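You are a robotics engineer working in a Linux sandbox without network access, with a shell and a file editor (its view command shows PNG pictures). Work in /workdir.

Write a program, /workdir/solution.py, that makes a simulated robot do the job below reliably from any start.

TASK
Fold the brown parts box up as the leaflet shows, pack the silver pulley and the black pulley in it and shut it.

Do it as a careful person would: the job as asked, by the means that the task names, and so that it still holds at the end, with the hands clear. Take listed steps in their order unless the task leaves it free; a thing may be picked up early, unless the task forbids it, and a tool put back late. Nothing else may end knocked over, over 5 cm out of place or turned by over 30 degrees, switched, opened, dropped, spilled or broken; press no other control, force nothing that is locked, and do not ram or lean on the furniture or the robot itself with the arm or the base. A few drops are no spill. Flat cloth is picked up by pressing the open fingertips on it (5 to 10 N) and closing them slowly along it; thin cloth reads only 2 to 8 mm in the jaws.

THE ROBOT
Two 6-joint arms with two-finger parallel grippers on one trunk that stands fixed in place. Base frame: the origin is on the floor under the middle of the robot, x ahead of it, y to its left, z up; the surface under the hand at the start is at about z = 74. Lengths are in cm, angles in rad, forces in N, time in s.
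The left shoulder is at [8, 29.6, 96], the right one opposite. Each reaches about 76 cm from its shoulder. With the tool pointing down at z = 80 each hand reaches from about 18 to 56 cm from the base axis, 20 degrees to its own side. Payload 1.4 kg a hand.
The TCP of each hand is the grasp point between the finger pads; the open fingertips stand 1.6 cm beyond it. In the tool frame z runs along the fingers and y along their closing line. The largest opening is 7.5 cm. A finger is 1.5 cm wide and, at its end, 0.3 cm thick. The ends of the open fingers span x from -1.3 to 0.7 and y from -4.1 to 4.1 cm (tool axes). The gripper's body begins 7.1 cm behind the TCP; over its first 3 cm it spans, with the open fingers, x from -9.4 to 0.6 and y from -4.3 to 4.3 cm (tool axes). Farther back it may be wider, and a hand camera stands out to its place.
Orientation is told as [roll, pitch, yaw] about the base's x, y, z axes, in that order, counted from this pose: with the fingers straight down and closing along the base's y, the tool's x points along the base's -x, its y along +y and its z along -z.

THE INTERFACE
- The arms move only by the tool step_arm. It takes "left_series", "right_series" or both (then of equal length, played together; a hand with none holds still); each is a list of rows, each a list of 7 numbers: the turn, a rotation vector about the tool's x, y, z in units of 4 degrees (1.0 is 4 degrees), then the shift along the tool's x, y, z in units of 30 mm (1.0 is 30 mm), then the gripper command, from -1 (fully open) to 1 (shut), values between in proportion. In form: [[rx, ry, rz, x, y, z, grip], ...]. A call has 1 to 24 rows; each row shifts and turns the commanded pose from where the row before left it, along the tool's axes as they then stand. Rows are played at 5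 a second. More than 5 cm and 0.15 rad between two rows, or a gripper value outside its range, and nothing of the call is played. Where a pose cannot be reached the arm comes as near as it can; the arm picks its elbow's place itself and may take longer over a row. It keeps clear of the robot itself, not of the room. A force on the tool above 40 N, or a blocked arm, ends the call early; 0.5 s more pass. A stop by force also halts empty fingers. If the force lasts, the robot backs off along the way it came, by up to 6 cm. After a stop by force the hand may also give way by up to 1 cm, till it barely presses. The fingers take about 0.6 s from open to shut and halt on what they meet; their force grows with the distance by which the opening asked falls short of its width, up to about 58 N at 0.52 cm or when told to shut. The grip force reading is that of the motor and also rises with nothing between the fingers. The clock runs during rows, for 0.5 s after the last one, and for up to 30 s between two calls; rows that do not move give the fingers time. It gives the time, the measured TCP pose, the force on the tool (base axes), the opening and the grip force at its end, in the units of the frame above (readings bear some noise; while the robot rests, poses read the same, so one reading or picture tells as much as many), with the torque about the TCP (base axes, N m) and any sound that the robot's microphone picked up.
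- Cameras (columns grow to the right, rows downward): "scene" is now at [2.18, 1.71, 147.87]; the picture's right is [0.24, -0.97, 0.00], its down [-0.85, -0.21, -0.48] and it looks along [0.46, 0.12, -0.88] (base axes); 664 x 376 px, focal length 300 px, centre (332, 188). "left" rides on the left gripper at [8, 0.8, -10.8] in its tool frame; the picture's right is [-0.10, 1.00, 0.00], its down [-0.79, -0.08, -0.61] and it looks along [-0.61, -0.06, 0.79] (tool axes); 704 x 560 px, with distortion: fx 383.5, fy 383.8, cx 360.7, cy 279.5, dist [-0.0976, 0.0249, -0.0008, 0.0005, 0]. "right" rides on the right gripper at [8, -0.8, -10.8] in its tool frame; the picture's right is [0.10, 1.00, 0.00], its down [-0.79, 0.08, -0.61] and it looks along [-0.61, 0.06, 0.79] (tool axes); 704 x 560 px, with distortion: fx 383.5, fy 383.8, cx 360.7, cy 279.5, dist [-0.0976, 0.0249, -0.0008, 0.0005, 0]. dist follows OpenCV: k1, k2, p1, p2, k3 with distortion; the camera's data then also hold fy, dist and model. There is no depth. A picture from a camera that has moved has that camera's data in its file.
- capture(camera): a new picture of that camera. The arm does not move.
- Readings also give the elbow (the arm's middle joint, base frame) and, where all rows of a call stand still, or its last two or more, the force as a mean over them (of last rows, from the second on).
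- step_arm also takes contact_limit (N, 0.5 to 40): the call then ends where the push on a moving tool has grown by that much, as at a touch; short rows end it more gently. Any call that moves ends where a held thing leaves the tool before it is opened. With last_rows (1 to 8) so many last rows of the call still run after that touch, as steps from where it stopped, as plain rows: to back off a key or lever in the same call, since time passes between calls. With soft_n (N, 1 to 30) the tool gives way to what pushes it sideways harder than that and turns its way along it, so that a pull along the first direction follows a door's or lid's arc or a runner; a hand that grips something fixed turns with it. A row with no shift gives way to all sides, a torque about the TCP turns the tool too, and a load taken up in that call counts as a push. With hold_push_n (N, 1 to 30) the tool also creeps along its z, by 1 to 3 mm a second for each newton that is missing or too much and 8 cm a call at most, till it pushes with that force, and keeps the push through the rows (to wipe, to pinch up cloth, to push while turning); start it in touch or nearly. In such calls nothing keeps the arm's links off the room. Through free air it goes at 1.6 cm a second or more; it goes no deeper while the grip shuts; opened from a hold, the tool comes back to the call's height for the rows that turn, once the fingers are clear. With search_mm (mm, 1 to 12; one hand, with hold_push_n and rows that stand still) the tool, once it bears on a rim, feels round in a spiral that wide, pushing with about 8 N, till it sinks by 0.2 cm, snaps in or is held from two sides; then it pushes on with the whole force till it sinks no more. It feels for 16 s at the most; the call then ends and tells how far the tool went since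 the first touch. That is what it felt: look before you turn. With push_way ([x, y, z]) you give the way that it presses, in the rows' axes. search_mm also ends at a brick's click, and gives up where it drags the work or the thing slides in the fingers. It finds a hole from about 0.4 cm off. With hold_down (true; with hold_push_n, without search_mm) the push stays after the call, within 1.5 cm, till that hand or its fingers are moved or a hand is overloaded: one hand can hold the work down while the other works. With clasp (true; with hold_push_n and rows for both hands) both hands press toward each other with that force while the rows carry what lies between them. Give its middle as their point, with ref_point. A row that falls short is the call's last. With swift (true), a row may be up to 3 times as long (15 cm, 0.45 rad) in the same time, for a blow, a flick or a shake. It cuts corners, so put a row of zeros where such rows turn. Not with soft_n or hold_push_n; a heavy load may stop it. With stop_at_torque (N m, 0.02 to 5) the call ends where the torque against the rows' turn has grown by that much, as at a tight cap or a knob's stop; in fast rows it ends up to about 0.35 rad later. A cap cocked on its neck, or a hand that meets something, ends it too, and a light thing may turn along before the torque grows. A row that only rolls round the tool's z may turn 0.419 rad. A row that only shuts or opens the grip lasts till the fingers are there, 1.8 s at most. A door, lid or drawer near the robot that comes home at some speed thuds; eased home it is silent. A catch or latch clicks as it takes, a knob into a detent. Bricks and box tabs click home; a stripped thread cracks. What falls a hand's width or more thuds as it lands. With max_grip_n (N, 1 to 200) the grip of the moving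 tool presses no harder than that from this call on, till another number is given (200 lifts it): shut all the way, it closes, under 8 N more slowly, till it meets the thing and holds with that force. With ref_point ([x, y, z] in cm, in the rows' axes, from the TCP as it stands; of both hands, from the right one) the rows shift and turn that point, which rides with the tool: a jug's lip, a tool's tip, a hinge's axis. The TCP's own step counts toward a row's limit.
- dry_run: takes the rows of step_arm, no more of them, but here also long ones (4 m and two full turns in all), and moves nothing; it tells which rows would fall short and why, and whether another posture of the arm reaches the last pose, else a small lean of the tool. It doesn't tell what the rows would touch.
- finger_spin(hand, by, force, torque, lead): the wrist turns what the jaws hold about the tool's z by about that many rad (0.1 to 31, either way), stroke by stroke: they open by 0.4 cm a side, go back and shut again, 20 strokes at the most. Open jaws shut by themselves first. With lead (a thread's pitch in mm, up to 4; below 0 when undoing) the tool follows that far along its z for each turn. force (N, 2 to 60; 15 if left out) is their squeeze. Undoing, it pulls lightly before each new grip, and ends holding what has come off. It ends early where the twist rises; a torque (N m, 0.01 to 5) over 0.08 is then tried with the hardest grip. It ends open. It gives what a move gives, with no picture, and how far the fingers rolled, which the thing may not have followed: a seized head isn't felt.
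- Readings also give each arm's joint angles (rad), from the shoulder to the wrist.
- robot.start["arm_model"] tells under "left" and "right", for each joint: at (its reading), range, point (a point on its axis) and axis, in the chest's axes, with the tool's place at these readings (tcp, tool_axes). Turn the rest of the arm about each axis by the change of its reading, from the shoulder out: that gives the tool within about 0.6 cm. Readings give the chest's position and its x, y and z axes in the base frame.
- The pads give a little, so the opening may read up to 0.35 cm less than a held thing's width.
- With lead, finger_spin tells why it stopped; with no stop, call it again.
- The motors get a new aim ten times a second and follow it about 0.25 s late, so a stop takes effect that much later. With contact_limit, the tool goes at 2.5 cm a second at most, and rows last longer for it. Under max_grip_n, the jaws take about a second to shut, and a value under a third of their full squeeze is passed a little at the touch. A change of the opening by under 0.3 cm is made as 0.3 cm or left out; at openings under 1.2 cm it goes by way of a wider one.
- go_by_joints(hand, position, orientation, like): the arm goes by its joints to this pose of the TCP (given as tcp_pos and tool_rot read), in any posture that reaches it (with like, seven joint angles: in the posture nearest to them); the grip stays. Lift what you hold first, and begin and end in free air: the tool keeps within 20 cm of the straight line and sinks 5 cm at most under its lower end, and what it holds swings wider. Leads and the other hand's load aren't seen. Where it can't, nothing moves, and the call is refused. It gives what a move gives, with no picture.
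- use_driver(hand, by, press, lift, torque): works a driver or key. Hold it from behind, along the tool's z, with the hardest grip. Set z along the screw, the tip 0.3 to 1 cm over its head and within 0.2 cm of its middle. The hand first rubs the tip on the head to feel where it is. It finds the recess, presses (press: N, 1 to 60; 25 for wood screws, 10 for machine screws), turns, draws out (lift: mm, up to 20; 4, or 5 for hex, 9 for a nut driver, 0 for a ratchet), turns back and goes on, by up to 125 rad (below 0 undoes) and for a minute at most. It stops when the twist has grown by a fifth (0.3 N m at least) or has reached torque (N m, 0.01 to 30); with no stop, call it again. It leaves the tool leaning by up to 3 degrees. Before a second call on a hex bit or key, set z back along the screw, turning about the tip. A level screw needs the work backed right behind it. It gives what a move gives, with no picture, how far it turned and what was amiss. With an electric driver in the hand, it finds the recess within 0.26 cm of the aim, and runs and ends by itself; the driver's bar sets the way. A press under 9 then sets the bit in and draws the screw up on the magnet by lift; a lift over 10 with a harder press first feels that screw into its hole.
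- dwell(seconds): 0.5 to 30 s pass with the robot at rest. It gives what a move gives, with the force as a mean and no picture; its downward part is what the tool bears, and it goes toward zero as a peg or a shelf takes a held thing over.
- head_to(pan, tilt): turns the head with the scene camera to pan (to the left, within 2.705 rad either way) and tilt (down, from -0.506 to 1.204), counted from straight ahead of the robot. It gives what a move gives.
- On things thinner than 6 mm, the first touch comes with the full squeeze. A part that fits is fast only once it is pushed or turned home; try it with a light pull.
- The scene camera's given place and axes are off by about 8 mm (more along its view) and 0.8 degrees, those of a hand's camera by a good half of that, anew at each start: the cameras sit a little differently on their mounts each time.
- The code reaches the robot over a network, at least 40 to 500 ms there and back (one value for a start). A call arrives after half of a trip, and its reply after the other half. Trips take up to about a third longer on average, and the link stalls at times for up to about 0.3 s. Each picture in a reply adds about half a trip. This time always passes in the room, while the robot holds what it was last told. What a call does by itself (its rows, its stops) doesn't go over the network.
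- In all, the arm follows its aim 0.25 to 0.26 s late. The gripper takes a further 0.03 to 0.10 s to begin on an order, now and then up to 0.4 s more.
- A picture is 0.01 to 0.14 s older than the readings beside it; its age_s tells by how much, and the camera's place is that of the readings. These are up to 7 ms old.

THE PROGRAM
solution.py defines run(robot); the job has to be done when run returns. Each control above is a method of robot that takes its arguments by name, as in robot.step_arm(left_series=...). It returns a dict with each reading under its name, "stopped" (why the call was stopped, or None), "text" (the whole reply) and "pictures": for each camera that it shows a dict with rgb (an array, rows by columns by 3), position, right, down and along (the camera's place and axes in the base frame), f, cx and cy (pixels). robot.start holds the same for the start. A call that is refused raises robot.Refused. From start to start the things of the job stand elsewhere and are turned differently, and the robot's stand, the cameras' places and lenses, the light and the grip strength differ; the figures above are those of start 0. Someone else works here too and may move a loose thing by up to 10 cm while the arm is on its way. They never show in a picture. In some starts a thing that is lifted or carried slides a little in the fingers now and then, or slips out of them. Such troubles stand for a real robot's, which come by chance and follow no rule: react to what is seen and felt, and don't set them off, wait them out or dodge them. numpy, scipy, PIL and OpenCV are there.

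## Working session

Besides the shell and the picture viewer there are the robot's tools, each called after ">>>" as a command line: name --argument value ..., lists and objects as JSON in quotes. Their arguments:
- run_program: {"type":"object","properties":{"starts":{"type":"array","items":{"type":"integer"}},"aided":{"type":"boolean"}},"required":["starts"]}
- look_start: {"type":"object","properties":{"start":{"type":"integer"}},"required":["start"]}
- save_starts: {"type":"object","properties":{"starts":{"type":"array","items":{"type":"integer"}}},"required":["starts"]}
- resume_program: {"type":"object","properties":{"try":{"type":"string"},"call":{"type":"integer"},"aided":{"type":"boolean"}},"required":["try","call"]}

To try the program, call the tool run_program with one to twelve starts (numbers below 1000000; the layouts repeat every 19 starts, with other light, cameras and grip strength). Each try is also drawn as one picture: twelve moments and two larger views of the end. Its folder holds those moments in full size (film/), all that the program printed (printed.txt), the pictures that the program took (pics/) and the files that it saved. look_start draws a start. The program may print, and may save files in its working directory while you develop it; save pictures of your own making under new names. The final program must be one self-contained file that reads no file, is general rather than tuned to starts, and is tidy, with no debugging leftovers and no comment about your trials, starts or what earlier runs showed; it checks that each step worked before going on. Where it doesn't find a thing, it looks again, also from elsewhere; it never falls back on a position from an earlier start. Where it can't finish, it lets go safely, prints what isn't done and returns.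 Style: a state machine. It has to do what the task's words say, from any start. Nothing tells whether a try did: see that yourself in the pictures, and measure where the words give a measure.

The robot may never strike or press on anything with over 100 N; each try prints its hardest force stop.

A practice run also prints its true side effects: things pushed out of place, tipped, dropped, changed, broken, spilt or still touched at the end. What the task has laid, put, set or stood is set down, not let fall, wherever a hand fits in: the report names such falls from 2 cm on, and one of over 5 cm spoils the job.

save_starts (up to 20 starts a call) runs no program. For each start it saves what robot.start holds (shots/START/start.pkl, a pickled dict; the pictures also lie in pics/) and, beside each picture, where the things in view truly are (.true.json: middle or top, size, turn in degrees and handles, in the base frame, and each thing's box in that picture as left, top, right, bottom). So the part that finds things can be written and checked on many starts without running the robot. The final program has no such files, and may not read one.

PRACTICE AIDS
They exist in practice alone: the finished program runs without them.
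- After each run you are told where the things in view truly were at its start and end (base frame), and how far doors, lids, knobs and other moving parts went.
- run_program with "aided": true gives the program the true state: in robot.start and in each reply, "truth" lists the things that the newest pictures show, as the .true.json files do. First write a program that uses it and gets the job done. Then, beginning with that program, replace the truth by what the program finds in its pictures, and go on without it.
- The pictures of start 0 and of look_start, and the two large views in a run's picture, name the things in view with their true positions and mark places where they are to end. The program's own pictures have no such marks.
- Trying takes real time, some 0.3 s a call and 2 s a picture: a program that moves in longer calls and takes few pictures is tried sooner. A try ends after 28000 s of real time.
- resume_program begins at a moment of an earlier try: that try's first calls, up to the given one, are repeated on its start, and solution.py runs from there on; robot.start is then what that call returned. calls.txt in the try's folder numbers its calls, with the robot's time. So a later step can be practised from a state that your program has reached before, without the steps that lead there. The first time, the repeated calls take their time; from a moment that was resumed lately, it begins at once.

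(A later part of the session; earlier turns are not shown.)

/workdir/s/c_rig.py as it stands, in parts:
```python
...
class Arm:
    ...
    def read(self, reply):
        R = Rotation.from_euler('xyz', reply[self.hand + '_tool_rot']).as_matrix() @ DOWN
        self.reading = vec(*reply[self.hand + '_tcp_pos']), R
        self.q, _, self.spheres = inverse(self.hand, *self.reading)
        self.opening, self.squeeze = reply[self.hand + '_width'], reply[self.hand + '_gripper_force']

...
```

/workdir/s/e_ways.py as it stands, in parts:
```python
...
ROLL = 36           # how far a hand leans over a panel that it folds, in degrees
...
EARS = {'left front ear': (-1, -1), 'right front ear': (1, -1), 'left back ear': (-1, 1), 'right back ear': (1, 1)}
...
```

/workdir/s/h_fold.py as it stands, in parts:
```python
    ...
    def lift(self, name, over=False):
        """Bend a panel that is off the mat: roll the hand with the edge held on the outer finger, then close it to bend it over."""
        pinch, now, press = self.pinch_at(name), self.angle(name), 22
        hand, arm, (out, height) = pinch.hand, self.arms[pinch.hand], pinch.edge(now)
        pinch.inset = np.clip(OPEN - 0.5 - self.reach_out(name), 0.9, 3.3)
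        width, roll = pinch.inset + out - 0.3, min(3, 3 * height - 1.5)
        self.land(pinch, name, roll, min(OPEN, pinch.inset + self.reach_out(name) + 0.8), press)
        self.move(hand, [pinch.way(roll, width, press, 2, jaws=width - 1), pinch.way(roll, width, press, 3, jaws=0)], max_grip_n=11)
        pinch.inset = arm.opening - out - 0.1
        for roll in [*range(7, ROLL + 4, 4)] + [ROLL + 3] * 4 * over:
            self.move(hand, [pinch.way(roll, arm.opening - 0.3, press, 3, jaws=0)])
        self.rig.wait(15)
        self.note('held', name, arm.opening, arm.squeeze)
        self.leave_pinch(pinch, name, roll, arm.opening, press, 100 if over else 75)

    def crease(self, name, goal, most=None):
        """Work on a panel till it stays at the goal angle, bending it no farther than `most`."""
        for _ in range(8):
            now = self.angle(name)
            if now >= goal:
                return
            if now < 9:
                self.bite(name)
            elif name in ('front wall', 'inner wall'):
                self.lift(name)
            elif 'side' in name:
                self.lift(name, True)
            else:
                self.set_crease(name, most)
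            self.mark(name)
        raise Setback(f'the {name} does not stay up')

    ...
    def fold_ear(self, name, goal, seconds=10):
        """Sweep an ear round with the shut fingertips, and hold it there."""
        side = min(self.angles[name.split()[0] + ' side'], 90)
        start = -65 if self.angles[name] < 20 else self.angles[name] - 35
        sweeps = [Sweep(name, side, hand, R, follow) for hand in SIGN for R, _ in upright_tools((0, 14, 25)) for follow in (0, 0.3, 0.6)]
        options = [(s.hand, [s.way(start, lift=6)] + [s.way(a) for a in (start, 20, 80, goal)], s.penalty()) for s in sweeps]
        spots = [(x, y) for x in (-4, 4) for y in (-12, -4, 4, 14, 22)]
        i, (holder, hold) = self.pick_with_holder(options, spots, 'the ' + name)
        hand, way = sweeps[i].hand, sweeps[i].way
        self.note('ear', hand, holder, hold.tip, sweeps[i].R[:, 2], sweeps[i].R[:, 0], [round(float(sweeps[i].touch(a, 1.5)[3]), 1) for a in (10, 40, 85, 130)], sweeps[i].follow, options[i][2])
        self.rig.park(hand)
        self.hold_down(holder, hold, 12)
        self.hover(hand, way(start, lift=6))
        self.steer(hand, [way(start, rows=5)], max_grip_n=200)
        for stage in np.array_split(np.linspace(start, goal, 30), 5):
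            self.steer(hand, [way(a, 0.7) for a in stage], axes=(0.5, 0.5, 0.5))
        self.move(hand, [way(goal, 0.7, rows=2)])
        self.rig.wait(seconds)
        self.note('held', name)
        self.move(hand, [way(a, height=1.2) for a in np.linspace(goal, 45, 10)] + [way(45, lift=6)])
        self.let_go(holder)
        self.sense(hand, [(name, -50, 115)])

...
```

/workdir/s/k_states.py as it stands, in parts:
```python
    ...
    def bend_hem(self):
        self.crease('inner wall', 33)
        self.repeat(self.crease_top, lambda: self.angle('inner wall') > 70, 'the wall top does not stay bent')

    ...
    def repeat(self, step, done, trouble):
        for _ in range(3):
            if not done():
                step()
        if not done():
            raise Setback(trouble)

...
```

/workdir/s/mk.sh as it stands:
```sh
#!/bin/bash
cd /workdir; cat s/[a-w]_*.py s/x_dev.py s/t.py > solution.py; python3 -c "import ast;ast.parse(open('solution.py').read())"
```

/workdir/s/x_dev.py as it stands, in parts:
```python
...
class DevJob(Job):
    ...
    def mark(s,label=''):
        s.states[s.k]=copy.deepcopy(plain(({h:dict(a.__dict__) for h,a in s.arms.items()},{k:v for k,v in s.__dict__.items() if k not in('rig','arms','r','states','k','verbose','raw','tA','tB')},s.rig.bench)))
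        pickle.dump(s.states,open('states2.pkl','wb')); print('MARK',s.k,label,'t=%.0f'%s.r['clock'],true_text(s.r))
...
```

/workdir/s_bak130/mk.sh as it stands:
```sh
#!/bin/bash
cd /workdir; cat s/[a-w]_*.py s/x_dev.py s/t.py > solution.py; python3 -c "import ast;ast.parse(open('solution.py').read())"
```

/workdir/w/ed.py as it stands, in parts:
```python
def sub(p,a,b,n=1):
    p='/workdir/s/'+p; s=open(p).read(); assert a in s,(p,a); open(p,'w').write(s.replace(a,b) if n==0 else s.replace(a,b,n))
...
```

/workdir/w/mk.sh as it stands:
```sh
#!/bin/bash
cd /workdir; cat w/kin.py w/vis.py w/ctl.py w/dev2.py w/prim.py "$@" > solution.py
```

```bash
cd /workdir && grep -n "def fold(" -A32 s_bak108/e_job.py; cat w/off.py; grep -v "sighting\|true box\|ring \|worth" runs/132_start7/log.txt | cut -c1-170 | tail -70
```

```text
363:    def fold(self, name, angle):
364-        """Bend a panel that stands well up over to that angle and hold it there, so that the crease sets."""
365-        pinch, now, press = self.pinch_at(name), self.angle(name), 22
366-        hand, arm, (out, height) = pinch.hand, self.arms[pinch.hand], pinch.edge(min(now, 90))
367-        pinch.inset = min(pinch.fold.inset, 6.7 - out)
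368-        self.land(pinch, name, 3, min(OPEN, pinch.inset + max(out, 0.3) + 1), press)
369-
370-        def inner_finger(): return pinch.inner_finger(self.box.into(arm.actual()[0]), self.box.R.T @ arm.actual()[1], arm.opening)
371-        def short(): return max(0.9, pinch.fold.length - CARD - pinch.inset * sind(ROLL))
372-        def touching(at):
373-            if at > 120:
374-                return pinch.touching(at, 0, short())
375-            roll, width = pinch.touching(at, np.interp(at, (min(now + 30, 90), 120), (height, short())))
376-            return min(roll, ROLL), width
377-        bias = inner_finger() - pinch.inset
378-        for stage in np.array_split(np.linspace(now + 5, angle, int((angle - now) / 5)), int((angle - now) / 17)):
379-            pinch.inset = min(inner_finger() - bias, pinch.inset)
380-            self.move(hand, [pinch.way(roll + 2, width, press, 2) for roll, width in map(touching, stage)])
381-        roll, width = touching(angle)
382-        self.rig.wait(15)
383-        self.note('held', name, arm.opening, arm.squeeze)
384-        self.leave_pinch(pinch, name, roll, width, press, 0.75 * angle)
385-
386-    def crease(self, name, goal, most):
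387-        """Work on a panel till it stays at the goal angle, bending it no farther than `most`."""
388-        for _ in range(8):
389-            now = self.angle(name)
390-            if now >= goal:
391-                return
392-            if now < 9:
393-                self.bite(name)
394-            elif now < 30 or name == 'front wall':
395-                self.lift(name)
OFFLINE=1
import sys,glob,pickle,time
src=''.join(open(f).read() for f in sorted(glob.glob('/workdir/s/[a-x]_*.py')))
exec(src)
def loadv(f):
    d=unplain(pickle.load(open(f,'rb'))); p=d['pic']
    cam=d['eye'] or Frame(np.array([p['right'],p['down'],p['along']]).T,p['position'])
    return View(p,cam,d['box']),d
def draw(v,angles,sc=1):
    im=cv2.resize(v.rgb,None,fx=sc,fy=sc,interpolation=cv2.INTER_CUBIC); sh=Shape(angles); e=v.edges(sh)
    if not len(e.panel): return im
    _,st,cl=v.answers(e,2 if v.close else 1)
    for p,s,c,b,g in zip(e.pixels,st.max(1),cl,e.bare,e.sign):
        col=(0,0,255) if not c else (255,0,0) if s<0.035 else (0,255,0) if b else (255,255,0) if g==1 else (0,255,255) if g<0 else (255,255,255)
        cv2.circle(im,tuple(np.round(((p+.5)*sc-.5)*16).astype(int).tolist()),int(14 if sc==1 else 20),col,-1,cv2.LINE_AA,4)
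    return im
def mont(ims,cols,out='/workdir/w/a.png'):
    H=max(i.shape[0] for i in ims);W=max(i.shape[1] for i in ims); o=np.zeros((H*((len(ims)+cols-1)//cols),W*cols,3),'u1')
    for k,i in enumerate(ims): o[k//cols*H:k//cols*H+i.shape[0],k%cols*W:k%cols*W+i.shape[1]]=i
    cv2.imwrite(out,o[...,::-1])
def ang(A): return ' '.join(f'{SHORT[k]}={A[k]:.1f}' for k in A if abs(A[k])>1.5)
def loads(f):
    d=unplain(pickle.load(open(f,'rb'))); box=d['before'][0].flat()
    return [View(r['pic'],r['eye'],box) for r in d['raw']],d
class Fake:
    class Refused(Exception): pass
    def __init__(s): s.start=pickle.load(open('/workdir/shots/6/start.pkl','rb'))
def job(run,k):
    j=DevJob(Fake(),run,k); return j
class Stop(Exception): pass
def dry(j,f,*a):
    """run a step up to its first call to the robot"""
    def stop(*a,**k): raise Stop()
    j.rig.call=stop; j.rig.park=stop; box=j.box; t=time.time()
    j.drag=lambda g: setattr(j,'box',g)
    try: getattr(j,f)(*a)
    except Stop: pass
    except Setback as e: print('SETBACK',e)
    print('  %.1fs'%(time.time()-t)); j.box=box
def table(j,f,*a,xs=(33,36,39,42,45,48),ys=(-2,2,6,10,14),yaw=0):
    print(f,a,'yaw',yaw)
    for y in ys:
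        row=[]
        for x in xs:
            j.box=Frame.on_table(x,y,yaw)
            def ch(plan,what,good=0): row.append(plan()[0]); raise Stop
            j.choose=ch
            try: getattr(j,f)(*a)
            except Stop: pass
        print(y,np.array(row).round(2))
219 pinch left side left [-9.15 -2.    0.3 ] -12.0 
  see 222 left [-0.29 -1.09 -0.09] 212/0.79 227/0.66
  223 l to [-9.59 -2.    0.58] err [-0.2   0.28 -0.35] [ 1.3 -1.1 -0.5] w7.4/7.5 g0.1 F [-4. -1. 20.] LS=21 RS=79 RFE=-7 B(41.8,9.8,74.1,9.0,0)
  224 l to [-9.19 -2.    0.56] err [-0.43  0.32 -0.27] [ 1.2 -0.2 -0.5] w6.7/0.0 g11.0 F [-2. -1. 21.] LS=24 RS=79 RFE=-7 B(41.8,9.8,74.1,9.0,0)
  225 l to [-9.4  -2.    0.83] err [-0.18  0.33 -0.34] [ 1.5 -1.2 -0.7] w6.4/0.0 g10.4 F [-3. -1. 20.] LS=31 RS=79 RFE=-7 B(41.8,9.8,74.1,9.0,0)
  226 l to [-9.21 -2.    1.02] err [-0.3   0.35 -0.28] [ 1.5 -0.6 -0.8] w6.1/0.0 g10.4 F [-4. -1. 20.] LS=40 RS=79 RFE=-7 B(41.8,9.8,74.1,9.0,0)
  227 l to [-8.99 -2.    1.19] err [-0.45  0.35 -0.28] [ 2.  -0.6 -1.1] w5.7/0.0 g9.7 F [-4. -0. 20.] LS=47 RS=79 RFE=-7 B(41.8,9.8,74.1,9.0,0)
  228 l to [-8.77 -2.    1.32] err [-0.58  0.36 -0.26] [ 1.6 -0.2 -1.1] w5.4/0.0 g7.8 F [-4. -1. 20.] LS=54 RS=79 RFE=-7 B(41.9,9.8,74.1,9.0,0)
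  229 l to [-8.52 -2.    1.43] err [-0.76  0.38 -0.26] [ 1.7 -0.1 -1.2] w5.0/0.0 g8.2 F [-4. -0. 20.] LS=60 RS=79 RFE=-7 B(41.9,9.8,74.1,9.0,0)
  230 l to [-8.29 -2.    1.51] err [-0.99  0.41 -0.25] [ 1.8  0.9 -1.1] w4.5/0.0 g7.6 F [-6. -0. 20.] LS=64 RS=79 RFE=-7 B(42.0,9.9,74.1,9.0,0)
  231 l to [-7.98 -2.    1.51] err [-1.3   0.42 -0.32] [ 1.8  2.2 -0.9] w3.4/0.0 g9.6 F [-6.  2. 17.] LS=55 RS=78 RFE=-7 B(43.1,10.3,74.1,10.0,0)
  232 l to [-7.42 -2.    1.3 ] err [-1.71  0.43  0.04] [ 1.6  2.9 -0.9] w3.4/0.0 g9.1 F [-6.  1. 15.] LS=60 RS=78 RFE=-7 B(43.1,10.3,74.1,10.0,0)
  233 l to [-7.34 -2.    1.38] err [-1.71  0.45  0.08] [ 1.9  3.2 -1.1] w3.4/0.0 g8.4 F [-8.  3. 13.] LS=64 RS=78 RFE=-7 B(43.1,10.3,74.1,10.0,0)
  234 l to [-7.34 -2.    1.38] err [-1.7   0.44  0.08] [ 1.9  3.1 -1.1] w3.4/0.0 g8.3 F [-6.  1. 13.] LS=64 RS=78 RFE=-7 B(43.1,10.3,74.1,10.0,0)
  235 l to [-7.34 -2.    1.38] err [-1.69  0.45  0.08] [ 1.9  3.1 -1.1] w3.4/0.0 g8.2 F [-6. -0. 13.] LS=64 RS=78 RFE=-7 B(43.1,10.3,74.1,10.0,0)
  236 l to [-7.34 -2.    1.38] err [-1.69  0.45  0.08] [ 1.9  3.1 -1.1] w3.4/0.0 g8.2 F [-6.  1. 13.] LS=64 RS=78 RFE=-7 B(43.1,10.3,74.1,10.0,0)
  237 l to [-7.34 -2.    1.38] err [-1.69  0.45  0.08] [ 1.9  3.1 -1.1] w3.4/0.0 g8.1 F [-5.  1. 14.] LS=64 RS=78 RFE=-7 B(43.1,10.3,74.1,10.0,0)
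238 held left side 3.37 7.8 LS=64 RS=78 RFE=-7 B(43.2,10.3,74.1,10.0,0)
  see 241 left [-0.38 -1.19 -0.07] 243/0.54 250/0.61 LS=35
MARK 241 left side t=551 LS=34 RS=78 RFE=-7 B(43.7,10.5,74.2,11.0,0)
241 pinch left side left [-9.15  2.    0.3 ] -12.0 
  see 244 left [-0.34 -1.14 -0.06] 330/0.50 349/0.66
  245 l to [-9.49  2.    0.64] err [-0.14  0.34 -0.35] [ 1.5 -1.  -0.5] w7.3/7.3 g0.0 F [-6. -1. 20.] LS=34 RS=78 RFE=-7 B(43.7,10.5,74.1,11.0,0)
  246 l to [-8.98  2.    0.61] err [-0.32  0.35 -0.29] [ 1.2 -0.2 -0.5] w6.5/0.0 g8.8 F [-3. -1. 20.] LS=36 RS=78 RFE=-7 B(43.7,10.5,74.1,11.0,0)
  247 l to [-9.1   2.    0.82] err [-0.15  0.39 -0.27] [ 1.2 -0.2 -0.6] w6.0/0.0 g7.8 F [-3. -1. 19.] LS=45 RS=78 RFE=-7 B(43.8,10.5,74.1,11.0,0)
  248 l to [-8.8   2.    0.98] err [-0.49  0.41 -0.25] [ 1.8  0.1 -0.8] w5.3/0.0 g8.5 F [-2. -2. 19.] LS=53 RS=78 RFE=-7 B(43.8,10.5,74.1,11.0,0)
  249 l to [-8.44  2.    1.09] err [-0.74  0.42 -0.25] [ 1.7  0.7 -0.9] w4.8/0.0 g8.3 F [-2. -0. 20.] LS=60 RS=78 RFE=-7 B(43.9,10.5,74.1,11.0,0)
  250 l to [-8.13  2.    1.17] err [-0.99  0.42 -0.19] [ 1.8  1.2 -0.9] w4.5/0.0 g7.7 F [-3. -1. 20.] LS=67 RS=78 RFE=-7 B(43.9,10.5,74.1,11.0,0)
  251 l to [-7.9   2.    1.25] err [-1.21  0.46 -0.23] [ 1.7  1.5 -0.8] w4.0/0.0 g6.9 F [-4.  0. 20.] LS=72 RS=78 RFE=-7 B(44.0,10.5,74.1,11.0,0)
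  252 l to [-7.61  2.    1.26] err [-1.5   0.45 -0.2 ] [ 1.7  2.4 -0.7] w3.4/0.0 g6.4 F [-6.  1. 17.] LS=71 RS=78 RFE=-7 B(44.5,10.6,74.1,11.0,0)
  253 l to [-7.3   2.    1.22] err [-1.83  0.5  -0.03] [ 2.   3.3 -0.6] w2.9/0.0 g10.0 F [-6.  1. 16.] LS=71 RS=78 RFE=-7 B(44.8,10.7,74.1,11.0,0)
  254 l to [-7.02  2.    1.16] err [-2.    0.49  0.12] [ 2.1  3.8 -0.4] w2.9/0.0 g8.7 F [-8.  3. 15.] LS=76 RS=78 RFE=-7 B(44.9,10.7,74.1,11.0,0)
  255 l to [-6.95  2.    1.22] err [-1.95  0.52  0.18] [ 2.3  3.9 -0.5] w2.8/0.0 g6.9 F [-10.   2.  13.] LS=81 RS=78 RFE=-7 B(44.9,10.7,74.1,11.0,0)
  256 l to [-6.94  2.    1.21] err [-1.95  0.52  0.21] [ 2.4  4.  -0.5] w2.8/0.0 g7.3 F [-5.  1. 12.] LS=81 RS=78 RFE=-7 B(44.9,10.7,74.1,11.0,0)
  257 l to [-6.94  2.    1.21] err [-1.94  0.52  0.21] [ 2.4  4.  -0.5] w2.8/0.0 g7.2 F [-5.  0. 12.] LS=81 RS=78 RFE=-7 B(44.9,10.7,74.1,11.0,0)
  258 l to [-6.94  2.    1.21] err [-1.93  0.51  0.21] [ 2.3  4.  -0.5] w2.8/0.0 g7.0 F [-5.  1. 12.] LS=81 RS=78 RFE=-7 B(44.9,10.7,74.1,11.0,0)
  259 l to [-6.94  2.    1.21] err [-1.93  0.51  0.21] [ 2.3  4.  -0.5] w2.8/0.0 g7.5 F [-6.  0. 12.] LS=81 RS=78 RFE=-7 B(44.9,10.7,74.1,11.0,0)
260 held left side 2.84 7.2 LS=81 RS=78 RFE=-7 B(45.0,10.7,74.1,11.0,0)
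  see 263 left [-0.34 -1.16 -0.05] 294/0.44 327/0.72 LS=48
MARK 263 left side t=611 LS=47 RS=78 RFE=-7 B(45.6,10.8,74.2,11.0,0)
263 pinch left side left [-9.15 -4.    0.3 ] -24.0 
  see 266 left [-0.41 -1.28 -0.05] 265/0.57 383/0.58
  267 l to [-9.2  -4.    0.76] err [-0.22  0.66 -0.49] [ 2.8 -1.4 -1. ] w6.7/6.7 g0.1 F [-3. -0. 20.] LS=47 RS=78 RFE=-7 B(45.5,10.8,74.1,11.0,0)
  268 l to [-8.71 -4.    0.73] err [ 0.71  0.64 -0.55] [ 2.1 -2.6 -0.7] w3.4/0.0 g7.4 F [ 0. -1. 19.] LS=89 RS=78 RFE=-7 B(45.5,10.8,74.1,11.0,0)
  269 l to [-10.12  -4.     0.77] err [ 2.1   0.54 -0.53] [ 2.  -6.3 -0.8] w3.4/0.0 g6.9 F [-0. -1. 17.] LS=89 RS=78 RFE=-7 B(45.5,10.8,74.1,11.0,0)
  270 l to [-10.08  -4.     0.87] err [ 2.17  0.55 -0.5 ] [ 2.6 -6.4 -0.7] w3.2/0.0 g14.6 F [-2.  0. 19.] LS=96 RS=78 RFE=-7 B(45.5,10.8,74.1,11.0,0)
  271 l to [-9.94 -4.    0.95] err [ 2.13  0.53 -0.52] [ 2.8 -6.6 -1. ] w3.1/0.0 g11.1 F [-3.  1. 20.] LS=100 RS=78 RFE=-7 B(45.5,10.8,74.1,11.0,0)
  272 l to [-9.88 -4.    1.03] err [ 2.22  0.51 -0.48] [ 2.5 -6.7 -1.3] w3.1/0.0 g7.9 F [-3.  1. 21.] LS=104 RS=78 RFE=-7 B(45.5,10.8,74.1,11.0,0)
  273 l to [-9.8 -4.   1.1] err [ 2.35  0.46 -0.47] [ 1.9 -6.5 -1.3] w2.8/0.0 g10.5 F [-1.  1. 22.] LS=118 RS=78 RFE=-7 B(45.5,10.8,74.1,11.0,0)
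  274 l to [-9.62 -4.    1.12] err [ 2.26  0.4  -0.48] [ 1.9 -6.7 -1.6] w2.5/0.0 g8.2 F [-2.  1. 22.] LS=129 RS=78 RFE=-7 B(45.5,10.8,74.1,11.0,0)
  275 l to [-9.42 -4.    1.11] err [ 0.92  0.45 -0.59] [ 1.8 -2.8 -0.8] w0.9/0.0 g5.5 F [-3.  0. 20.] LS=123 RS=78 RFE=-7 B(45.5,10.8,74.1,11.0,0)
  276 l to [-8.71 -4.    0.7 ] err [ 0.02  0.67 -0.37] [ 2.2 -0.8 -0.6] w0.3/0.0 g13.6 F [-3.  2. 20.] LS=124 RS=78 RFE=-7 B(45.6,10.9,74.1,11.0,0)
  277 l to [-8.44 -4.    0.51] err [-0.22  0.69 -0.21] [ 2.  -0.2 -1. ] w0.3/0.0 g14.4 F [-5.  2. 18.] LS=128 RS=78 RFE=-7 B(45.6,10.9,74.1,11.0,0)
  278 l to [-8.44 -4.    0.51] err [-0.22  0.69 -0.21] [ 2.  -0.2 -1. ] w0.3/0.0 g14.0 F [-3.  1. 20.] LS=128 RS=78 RFE=-7 B(45.6,10.9,74.1,11.0,0)
  279 l to [-8.44 -4.    0.51] err [-0.22  0.69 -0.21] [ 2.  -0.2 -1. ] w0.3/0.0 g13.8 F [-4.  2. 19.] LS=128 RS=78 RFE=-7 B(45.6,10.9,74.1,11.0,0)
  280 l to [-8.44 -4.    0.51] err [-0.22  0.69 -0.21] [ 2.  -0.2 -1. ] w0.3/0.0 g14.4 F [-2.  2. 20.] LS=128 RS=78 RFE=-7 B(45.6,10.9,74.1,11.0,0)
  281 l to [-8.44 -4.    0.51] err [-0.21  0.69 -0.21] [ 2.  -0.2 -1. ] w0.3/0.0 g13.8 F [-3.  2. 18.] LS=128 RS=78 RFE=-7 B(45.6,10.9,74.1,11.0,0)
282 held left side 0.26 14.0 LS=128 RS=78 RFE=-7 B(45.6,10.9,74.1,11.0,0)
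  see 285 left [-0.53 -1.28  0.03] 193/0.64 198/0.86 LS=73
MARK 285 left side t=670 LS=74 RFE=-7 B(45.6,10.8,74.2,11.0,0)
MARK 285 sides t=670 LS=74 RFE=-7 B(45.6,10.8,74.2,11.0,0)
```

```bash
cd /workdir && cp -r s s_bak132 && grep -n "def lift(" -A20 s_bak108/e_job.py; cat > /tmp/e.py <<'E'
exec(open('/workdir/w/ed.py').read())
sub('s/h_fold.py',"jaws=0)], max_grip_n=11)\n        pinch.inset = arm.opening - out - 0.1","jaws=0)], max_grip_n=11 if over else 6)\n        pinch.inset = arm.opening - out - 0.1")
sub('s/h_fold.py',"                self.lift(name, True)","                self.lift(name, now > 42)")
sub('s/h_fold.py',"start = -65 if self.angles[name] < 20","start = -25 if self.angles[name] < 20")
E
python3 /tmp/e.py; cat w/ed.py; sh s/mk.sh
```

```text
347:    def lift(self, name):
348-        """Raise a panel that is just off the mat by rolling the hand with its edge held on the outer finger."""
349-        pinch, now, press = self.pinch_at(name), self.angle(name), 26
350-        hand, arm, height = pinch.hand, self.arms[pinch.hand], pinch.edge(now)[1]
351-        pinch.inset = np.clip(OPEN - 0.7 - self.reach_out(name), 0.9, pinch.fold.inset)
352-        roll = min(2, 3 * height - 1.5)
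353-        self.land(pinch, name, roll, OPEN, press)
354-        width = pinch.inset + pinch.edge(now)[0]
355-        self.move(hand, [pinch.way(roll, width, press, 3, jaws=width - 1), pinch.way(roll, width, press, 4, jaws=width - 1)], max_grip_n=GRIP)
356-        for roll in range(8, 34, 5):
357-            width = arm.opening - 0.01 * roll
358-            self.move(hand, [pinch.way(roll, width, press, 4, jaws=width - 1)])
359-        self.rig.wait(10)
360-        self.note('held', name)
361-        self.leave_pinch(pinch, name, roll, arm.opening, press, 75)
362-
363-    def fold(self, name, angle):
364-        """Bend a panel that stands well up over to that angle and hold it there, so that the crease sets."""
365-        pinch, now, press = self.pinch_at(name), self.angle(name), 22
366-        hand, arm, (out, height) = pinch.hand, self.arms[pinch.hand], pinch.edge(min(now, 90))
367-        pinch.inset = min(pinch.fold.inset, 6.7 - out)
def sub(p,a,b,n=1):
    p='/workdir/s/'+p; s=open(p).read(); assert a in s,(p,a); open(p,'w').write(s.replace(a,b) if n==0 else s.replace(a,b,n))
def between(p,a,b,new):
    p='/workdir/s/'+p; s=open(p).read(); i=s.index(a); k=s.index(b,i) if b else len(s); open(p,'w').write(s[:i]+new+s[k:])Traceback (most recent call last):
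  File "/tmp/e.py", line 2, in <module>
    sub('s/h_fold.py',"jaws=0)], max_grip_n=11)\n        pinch.inset = arm.opening - out - 0.1","jaws=0)], max_grip_n=11 if over else 6)\n        pinch.inset = arm.opening - out - 0.1")
    ~~~^^^^^^^^^^^^^^^^^^^^^^^^^^^^^^^^^^^^^^^^^^^^^^^^^^^^^^^^^^^^^^^^^^^^^^^^^^^^^^^^^^^^^^^^^^^^^^^^^^^^^^^^^^^^^^^^^^^^^^^^^^^^^^^^^^^^^^^^^^^^^^^^^^^^^^^^^^^^^^^^^^^^^^^^^^^^^^^^^^
  File "<string>", line 2, in sub
FileNotFoundError: [Errno 2] No such file or directory: '/workdir/s/s/h_fold.py'
```

>>> resume_program --try "125_start7" --call 219 --aided true

```text
start 7: the program ran to its end; ended at 672 s after 66 calls; force stops 0; side effects: none; picture: runs/133_start7/film.png
truly, at the start (base frame, cm): brown parts box middle [42.1, 16.7, 74.1], turned 5.0 degrees; silver pulley middle [63.1, -7.9, 75.3], turned -171.0 degrees; brown parts box inside top [42.1, 16.8, 74.3], turned 5.0 degrees; black pulley middle [42.4, -9.2, 75.3], turned -85.0 degrees; brown parts box left back ear middle [30.3, 25.7, 74.1], turned to 0.0 degrees (shut 90.0, open 0.0); brown parts box left side middle [31.1, 15.7, 74.1], turned to 0.0 degrees (shut 90.0, open 0.0); brown parts box back wall middle [41.3, 26.8, 74.1], turned to -0.0 degrees (shut 90.0, open 0.0); brown parts box left lid wing middle [30.3, 35.7, 74.1], turned to 0.0 degrees (shut 90.0, open 0.0); brown parts box lid middle [40.5, 36.3, 74.1], turned to 0.0 degrees (shut 90.0, open 0.0); brown parts box left front ear middle [32.0, 5.5, 74.1], turned to 0.0 degrees (shut 90.0, open 0.0); brown parts box front wall middle [43.0, 6.6, 74.1], turned to -0.0 degrees (shut 90.0, open 0.0); brown parts box right back ear middle [52.3, 27.6, 74.1], turned to 0.0 degrees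 (shut 90.0, open 0.0); brown parts box wall top middle [43.2, 4.3, 74.1], turned to 0.0 degrees (shut 90.0, open 0.0); brown parts box right side middle [53.2, 17.6, 74.1], turned to 0.0 degrees (shut 90.0, open 0.0); brown parts box inner wall middle [43.4, 2.1, 74.1], turned to 0.0 degrees (shut 90.0, open 0.0); brown parts box right lid wing middle [50.6, 37.4, 74.1], turned to 0.0 degrees (shut 90.0, open 0.0)
truly, at the end (base frame, cm): brown parts box middle [45.6, 10.8, 74.2], turned 11.0 degrees; silver pulley middle [48.7, -24.8, 75.3], turned 176.0 degrees; brown parts box inside top [45.6, 11.0, 74.3], turned 11.0 degrees; black pulley middle [36.5, -24.9, 75.3], turned -84.0 degrees; brown parts box left side middle [36.1, 9.0, 76.1], turned to 75.7 degrees (shut 90.0, open 0.0); brown parts box left front ear middle [38.0, -1.1, 76.0], turned to -0.5 degrees (shut 90.0, open 0.0); brown parts box left back ear middle [34.2, 18.8, 76.0], turned to -0.4 degrees (shut 90.0, open 0.0); brown parts box front wall middle [47.5, 0.8, 74.2], turned to 0.1 degrees (shut 90.0, open 0.0); brown parts box wall top middle [47.9, -1.4, 74.2], turned to -0.0 degrees (shut 90.0, open 0.0); brown parts box inner wall middle [48.4, -3.6, 74.2], turned to -0.0 degrees (shut 90.0, open 0.0); brown parts box back wall middle [43.7, 20.7, 74.2], turned to 0.0 degrees (shut 90.0, open 0.0); brown parts box right front ear middle [57.2, 2.6, 76.0], turned to -7.2 degrees (shut 90.0, open 0.0); brown parts box left lid wing middle [31.8, 28.5, 74.2], turned to 0.1 degrees (shut 90.0, open 0.0); brown parts box lid middle [41.9, 30.2, 74.2], turned to -0.0 degrees (shut 90.0, open 0.0); brown parts box lid flap middle [40.2, 39.2, 74.2], turned to 0.0 degrees (shut 90.0, open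 0.0)
truly, parts that move: brown parts box left back ear turns from 90 (shut) to 0 (open) degrees: 0 at the start, -0.5 to 0 on the way, -0.4 at the end; brown parts box left side turns from 90 (shut) to 0 (open) degrees: 0 at the start, 0 to 133 on the way, 75.7 at the end; brown parts box back wall turns from 90 (shut) to 0 (open) degrees: -0 at the start, -0 to 0.1 on the way, 0 at the end; brown parts box left lid wing turns from 90 (shut) to 0 (open) degrees: 0 at the start, 0 to 0.1 on the way, 0.1 at the end; brown parts box lid turns from 90 (shut) to 0 (open) degrees: 0 at the start, -0.1 to 0 on the way, -0 at the end; brown parts box left front ear turns from 90 (shut) to 0 (open) degrees: 0 at the start, -0.5 to 0.1 on the way, -0.5 at the end; brown parts box front wall turns from 90 (shut) to 0 (open) degrees: -0 at the start, -0 to 0.1 on the way, 0.1 at the end; brown parts box right back ear turns from 90 (shut) to 0 (open) degrees: 0 at the start, 0 to 0 on the way, 0 at the end
```

```bash
cd /workdir && cat > /tmp/e.py <<'E'
exec(open('/workdir/w/ed.py').read())
sub('h_fold.py',"jaws=0)], max_grip_n=11)\n        pinch.inset = arm.opening - out - 0.1","jaws=0)], max_grip_n=11 if over else 6)\n        pinch.inset = arm.opening - out - 0.1")
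sub('h_fold.py',"                self.lift(name, True)","                self.lift(name, now > 42)")
sub('h_fold.py',"start = -65 if self.angles[name] < 20","start = -25 if self.angles[name] < 20")
E
python3 /tmp/e.py && cat > s/t.py <<'E'
def run(robot):
    j=DevJob(robot,'125_start7',219); j.verbose=True
    j.crease('left side',68); j.verbose=False; j.mark('sides')
    for name in EARS:
        j.repeat(lambda: j.fold_ear(name, 150), lambda: j.angles[name] > 78, name)
        j.mark(name)
    j.bend_hem(); j.mark('hem'); j.crease('front wall',15); j.mark('fw')
E
sh s/mk.sh && echo ok
```

```text
ok
```

>>> resume_program --try "125_start7" --call 219 --aided true

```text
start 7: the program crashed; ended at 513 s after 5 calls; force stops 0; side effects: pk box is still touched; pk box left side is still touched; picture: runs/134_start7/film.png
truly, at the start (base frame, cm): brown parts box middle [42.1, 16.7, 74.1], turned 5.0 degrees; silver pulley middle [63.1, -7.9, 75.3], turned -171.0 degrees; brown parts box inside top [42.1, 16.8, 74.3], turned 5.0 degrees; black pulley middle [42.4, -9.2, 75.3], turned -85.0 degrees; brown parts box left back ear middle [30.3, 25.7, 74.1], turned to 0.0 degrees (shut 90.0, open 0.0); brown parts box left side middle [31.1, 15.7, 74.1], turned to 0.0 degrees (shut 90.0, open 0.0); brown parts box back wall middle [41.3, 26.8, 74.1], turned to -0.0 degrees (shut 90.0, open 0.0); brown parts box left lid wing middle [30.3, 35.7, 74.1], turned to 0.0 degrees (shut 90.0, open 0.0); brown parts box lid middle [40.5, 36.3, 74.1], turned to 0.0 degrees (shut 90.0, open 0.0); brown parts box left front ear middle [32.0, 5.5, 74.1], turned to 0.0 degrees (shut 90.0, open 0.0); brown parts box front wall middle [43.0, 6.6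, 74.1], turned to -0.0 degrees (shut 90.0, open 0.0); brown parts box right back ear middle [52.3, 27.6, 74.1], turned to 0.0 degrees (shut 90.0, open 0.0); brown parts box wall top middle [43.2, 4.3, 74.1], turned to 0.0 degrees (shut 90.0, open 0.0); brown parts box right side middle [53.2, 17.6, 74.1], turned to 0.0 degrees (shut 90.0, open 0.0); brown parts box inner wall middle [43.4, 2.1, 74.1], turned to 0.0 degrees (shut 90.0, open 0.0); brown parts box right lid wing middle [50.6, 37.4, 74.1], turned to 0.0 degrees (shut 90.0, open 0.0)
truly, at the end (base frame, cm): brown parts box middle [41.8, 9.8, 74.1], turned 9.0 degrees; silver pulley middle [48.7, -24.8, 75.3], turned 176.0 degrees; brown parts box inside top [41.8, 10.0, 74.3], turned 9.0 degrees; black pulley middle [36.5, -24.9, 75.3], turned -84.0 degrees; brown parts box left side middle [31.0, 8.0, 74.9], turned to 22.8 degrees (shut 90.0, open 0.0); brown parts box left front ear middle [32.7, -2.1, 74.9], turned to 0.1 degrees (shut 90.0, open 0.0); brown parts box left back ear middle [29.4, 18.0, 74.9], turned to 0.0 degrees (shut 90.0, open 0.0); brown parts box front wall middle [43.5, -0.2, 74.2], turned to 0.1 degrees (shut 90.0, open 0.0); brown parts box wall top middle [43.8, -2.4, 74.2], turned to -0.0 degrees (shut 90.0, open 0.0); brown parts box back wall middle [40.2, 19.8, 74.2], turned to 0.0 degrees (shut 90.0, open 0.0); brown parts box inner wall middle [44.2, -4.7, 74.2], turned to -0.0 degrees (shut 90.0, open 0.0); brown parts box right side middle [51.2, 11.4, 76.1], turned to 78.6 degrees (shut 90.0, open 0.0); brown parts box right front ear middle [53.2, 1.3, 76.0], turned to -7.2 degrees (shut 90.0, open 0.0); brown parts box left lid wing middle [28.6, 27.9, 74.2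], turned to 0.1 degrees (shut 90.0, open 0.0); brown parts box lid middle [38.7, 29.3, 74.2], turned to -0.0 degrees (shut 90.0, open 0.0)
truly, parts that move: brown parts box left back ear turns from 90 (shut) to 0 (open) degrees: 0 at the start, 0 to 0 on the way, 0 at the end; brown parts box left side turns from 90 (shut) to 0 (open) degrees: 0 at the start, 0 to 22.8 on the way, 22.8 at the end; brown parts box back wall turns from 90 (shut) to 0 (open) degrees: -0 at the start, -0 to -0 on the way, 0 at the end; brown parts box left lid wing turns from 90 (shut) to 0 (open) degrees: 0 at the start, 0 to 0.1 on the way, 0.1 at the end; brown parts box lid turns from 90 (shut) to 0 (open) degrees: 0 at the start, 0 to 0 on the way, -0 at the end; brown parts box left front ear turns from 90 (shut) to 0 (open) degrees: 0 at the start, 0 to 0.1 on the way, 0.1 at the end; brown parts box front wall turns from 90 (shut) to 0 (open) degrees: -0 at the start, -0 to 0.1 on the way, 0.1 at the end; brown parts box right back ear turns from 90 (shut) to 0 (open) degrees: 0 at the start, 0 to 0 on the way, 0 at the end
Traceback (most recent call last):
  File "solution.py", line 1835, in run
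    j.crease('left side',68); j.verbose=False; j.mark('sides')
    ~~~~~~~~^^^^^^^^^^^^^^^^
  File "solution.py", line 1357, in crease
    self.lift(name, now > 42)
    ~~~~~~~~~^^^^^^^^^^^^^^^^
  File "solution.py", line 1340, in lift
    for roll in [*range(7, ROLL + 4, 4)] + [ROLL + 3] * 4 * over:
                                           ~~~~~~~~~~~~~~~^~~~~~
TypeError: can't multiply sequence by non-int of type 'numpy.bool'
```

```bash
cd /workdir && cat > w/lg <<'E'
#!/bin/sh
# usage: lg run [start]
for d in /workdir/runs/$1_start$2*; do echo "== $d"; grep -v "sighting\|true box\|ring \|worth" $d/log.txt | cut -c1-${W:-170}; tail -5 $d/printed.txt; done
E
chmod +x w/lg; w/lg 134
```

```text
== /workdir/runs/134_start7
219 pinch left side left [-9.15 -2.    0.3 ] -12.0 
  see 222 left [-0.26 -1.07 -0.07] 213/0.79 228/0.66
  223 l to [-9.59 -2.    0.58] err [-0.24  0.29 -0.37] [ 1.5 -1.  -0.5] w7.4/7.5 g0.1 F [-3. -0. 21.] LS=21 RS=79 RFE=-7 B(41.8,9.8,74.1,9.0,0)
  224 l to [-9.19 -2.    0.56] err [-0.37  0.31 -0.3 ] [ 1.4 -0.5 -0.7] w6.9/0.0 g6.5 F [-3. -1. 20.] LS=23 RS=79 RFE=-7 B(41.8,9.8,74.1,9.0,0)
    ~~~~~~~~~^^^^^^^^^^^^^^^^
  File "solution.py", line 1340, in lift
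    for roll in [*range(7, ROLL + 4, 4)] + [ROLL + 3] * 4 * over:
                                           ~~~~~~~~~~~~~~~^~~~~~
TypeError: can't multiply sequence by non-int of type 'numpy.bool'
```

```bash
cd /workdir && cat > /tmp/e.py <<'E'
exec(open('/workdir/w/ed.py').read())
sub('h_fold.py',"[ROLL + 3] * 4 * over:","([ROLL + 3] * 4 if over else []):")
E
python3 /tmp/e.py && sh s/mk.sh && echo ok
```

```text
ok
```

>>> resume_program --try "125_start7" --call 219 --aided true

```text
start 7: the program crashed; ended at 861 s after 137 calls; force stops 0; side effects: none; picture: runs/135_start7/film.png
truly, at the start (base frame, cm): brown parts box middle [42.1, 16.7, 74.1], turned 5.0 degrees; silver pulley middle [63.1, -7.9, 75.3], turned -171.0 degrees; brown parts box inside top [42.1, 16.8, 74.3], turned 5.0 degrees; black pulley middle [42.4, -9.2, 75.3], turned -85.0 degrees; brown parts box left back ear middle [30.3, 25.7, 74.1], turned to 0.0 degrees (shut 90.0, open 0.0); brown parts box left side middle [31.1, 15.7, 74.1], turned to 0.0 degrees (shut 90.0, open 0.0); brown parts box back wall middle [41.3, 26.8, 74.1], turned to -0.0 degrees (shut 90.0, open 0.0); brown parts box left lid wing middle [30.3, 35.7, 74.1], turned to 0.0 degrees (shut 90.0, open 0.0); brown parts box lid middle [40.5, 36.3, 74.1], turned to 0.0 degrees (shut 90.0, open 0.0); brown parts box left front ear middle [32.0, 5.5, 74.1], turned to 0.0 degrees (shut 90.0, open 0.0); brown parts box front wall middle [43.0, 6.6, 74.1], turned to -0.0 degrees (shut 90.0, open 0.0); brown parts box right back ear middle [52.3, 27.6, 74.1], turned to 0.0 degrees (shut 90.0, open 0.0); brown parts box wall top middle [43.2, 4.3, 74.1], turned to 0.0 degrees (shut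 90.0, open 0.0); brown parts box right side middle [53.2, 17.6, 74.1], turned to 0.0 degrees (shut 90.0, open 0.0); brown parts box inner wall middle [43.4, 2.1, 74.1], turned to 0.0 degrees (shut 90.0, open 0.0); brown parts box right lid wing middle [50.6, 37.4, 74.1], turned to 0.0 degrees (shut 90.0, open 0.0)
truly, at the end (base frame, cm): brown parts box middle [41.7, 9.0, 74.2], turned 5.0 degrees; silver pulley middle [48.7, -24.8, 75.3], turned 176.0 degrees; brown parts box inside top [41.7, 9.1, 74.3], turned 5.0 degrees; black pulley middle [36.5, -24.9, 75.3], turned -84.0 degrees; brown parts box inner wall middle [43.0, -5.6, 74.5], turned to 10.3 degrees (shut 90.0, open 0.0); brown parts box wall top middle [42.8, -3.4, 74.2], turned to 0.2 degrees (shut 90.0, open 0.0); brown parts box front wall middle [42.6, -1.1, 74.2], turned to 0.1 degrees (shut 90.0, open 0.0); brown parts box left front ear middle [35.2, 0.4, 76.6], turned to 86.4 degrees (shut 90.0, open 0.0); brown parts box right front ear middle [49.9, 1.8, 76.8], turned to 89.4 degrees (shut 90.0, open 0.0); brown parts box left side middle [32.2, 8.2, 76.1], turned to 77.6 degrees (shut 90.0, open 0.0); brown parts box right side middle [51.5, 9.8, 76.0], turned to 70.0 degrees (shut 90.0, open 0.0); brown parts box right back ear middle [48.7, 17.3, 76.7], turned to 94.5 degrees (shut 90.0, open 0.0); brown parts box back wall middle [40.8, 19.1, 74.2], turned to -0.0 degrees (shut 90.0, open 0.0); brown parts box lid middle [40.0, 28.6, 74.2], turned to 0.0 degrees (shut 90.0, open 0.0); brown parts box left lid wing middle [29.9, 28.0, 74.2], turned to 0.1 degrees (shut 90.0, open 0.0)
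truly, parts that move: brown parts box left back ear turns from 90 (shut) to 0 (open) degrees: 0 at the start, -3 to 146.2 on the way, 87.1 at the end; brown parts box left side turns from 90 (shut) to 0 (open) degrees: 0 at the start, 0 to 136.5 on the way, 77.6 at the end; brown parts box back wall turns from 90 (shut) to 0 (open) degrees: -0 at the start, -1 to 1.4 on the way, -0 at the end; brown parts box left lid wing turns from 90 (shut) to 0 (open) degrees: 0 at the start, 0 to 0.1 on the way, 0.1 at the end; brown parts box lid turns from 90 (shut) to 0 (open) degrees: 0 at the start, -0.4 to 0 on the way, 0 at the end; brown parts box left front ear turns from 90 (shut) to 0 (open) degrees: 0 at the start, -2.9 to 145.5 on the way, 86.4 at the end; brown parts box front wall turns from 90 (shut) to 0 (open) degrees: -0 at the start, -0 to 1.1 on the way, 0.1 at the end; brown parts box right back ear turns from 90 (shut) to 0 (open) degrees: 0 at the start, -7.2 to 158.6 on the way, 94.5 at the end
Traceback (most recent call last):
  File "solution.py", line 1839, in run
    j.bend_hem(); j.mark('hem'); j.crease('front wall',15); j.mark('fw')
    ~~~~~~~~~~^^
  File "solution.py", line 1663, in bend_hem
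    self.crease('inner wall', 33)
    ~~~~~~~~~~~^^^^^^^^^^^^^^^^^^
  File "solution.py", line 1353, in crease
    self.bite(name)
    ~~~~~~~~~^^^^^^
  File "solution.py", line 1325, in bite
    self.move(hand, [pinch.way(roll, span, press, jaws=0) for roll in range(0, 33, 4)])
    ~~~~~~~~~^^^^^^^^^^^^^^^^^^^^^^^^^^^^^^^^^^^^^^^^^^^^^^^^^^^^^^^^^^^^^^^^^^^^^^^^^^
  File "solution.py", line 1008, in move
    def move(self, hand, ways, **options): self.rig.move({hand: ways}, self.box, **options)
                                           ~~~~~~~~~~~~~^^^^^^^^^^^^^^^^^^^^^^^^^^^^^^^^^^^
  File "solution.py", line 360, in move
    self.play(tracks, **options)
    ~~~~~~~~~^^^^^^^^^^^^^^^^^^^
  File "solution.py", line 384, in play
    raise Setback(f'the move was cut short ({reply["stopped"] or "out of reach"})')
<run_path>.Setback: the move was cut short (stopped in row 9 (left hand): the arm was blocked (hand on something outside); the commanded pose is now the measured one)
```

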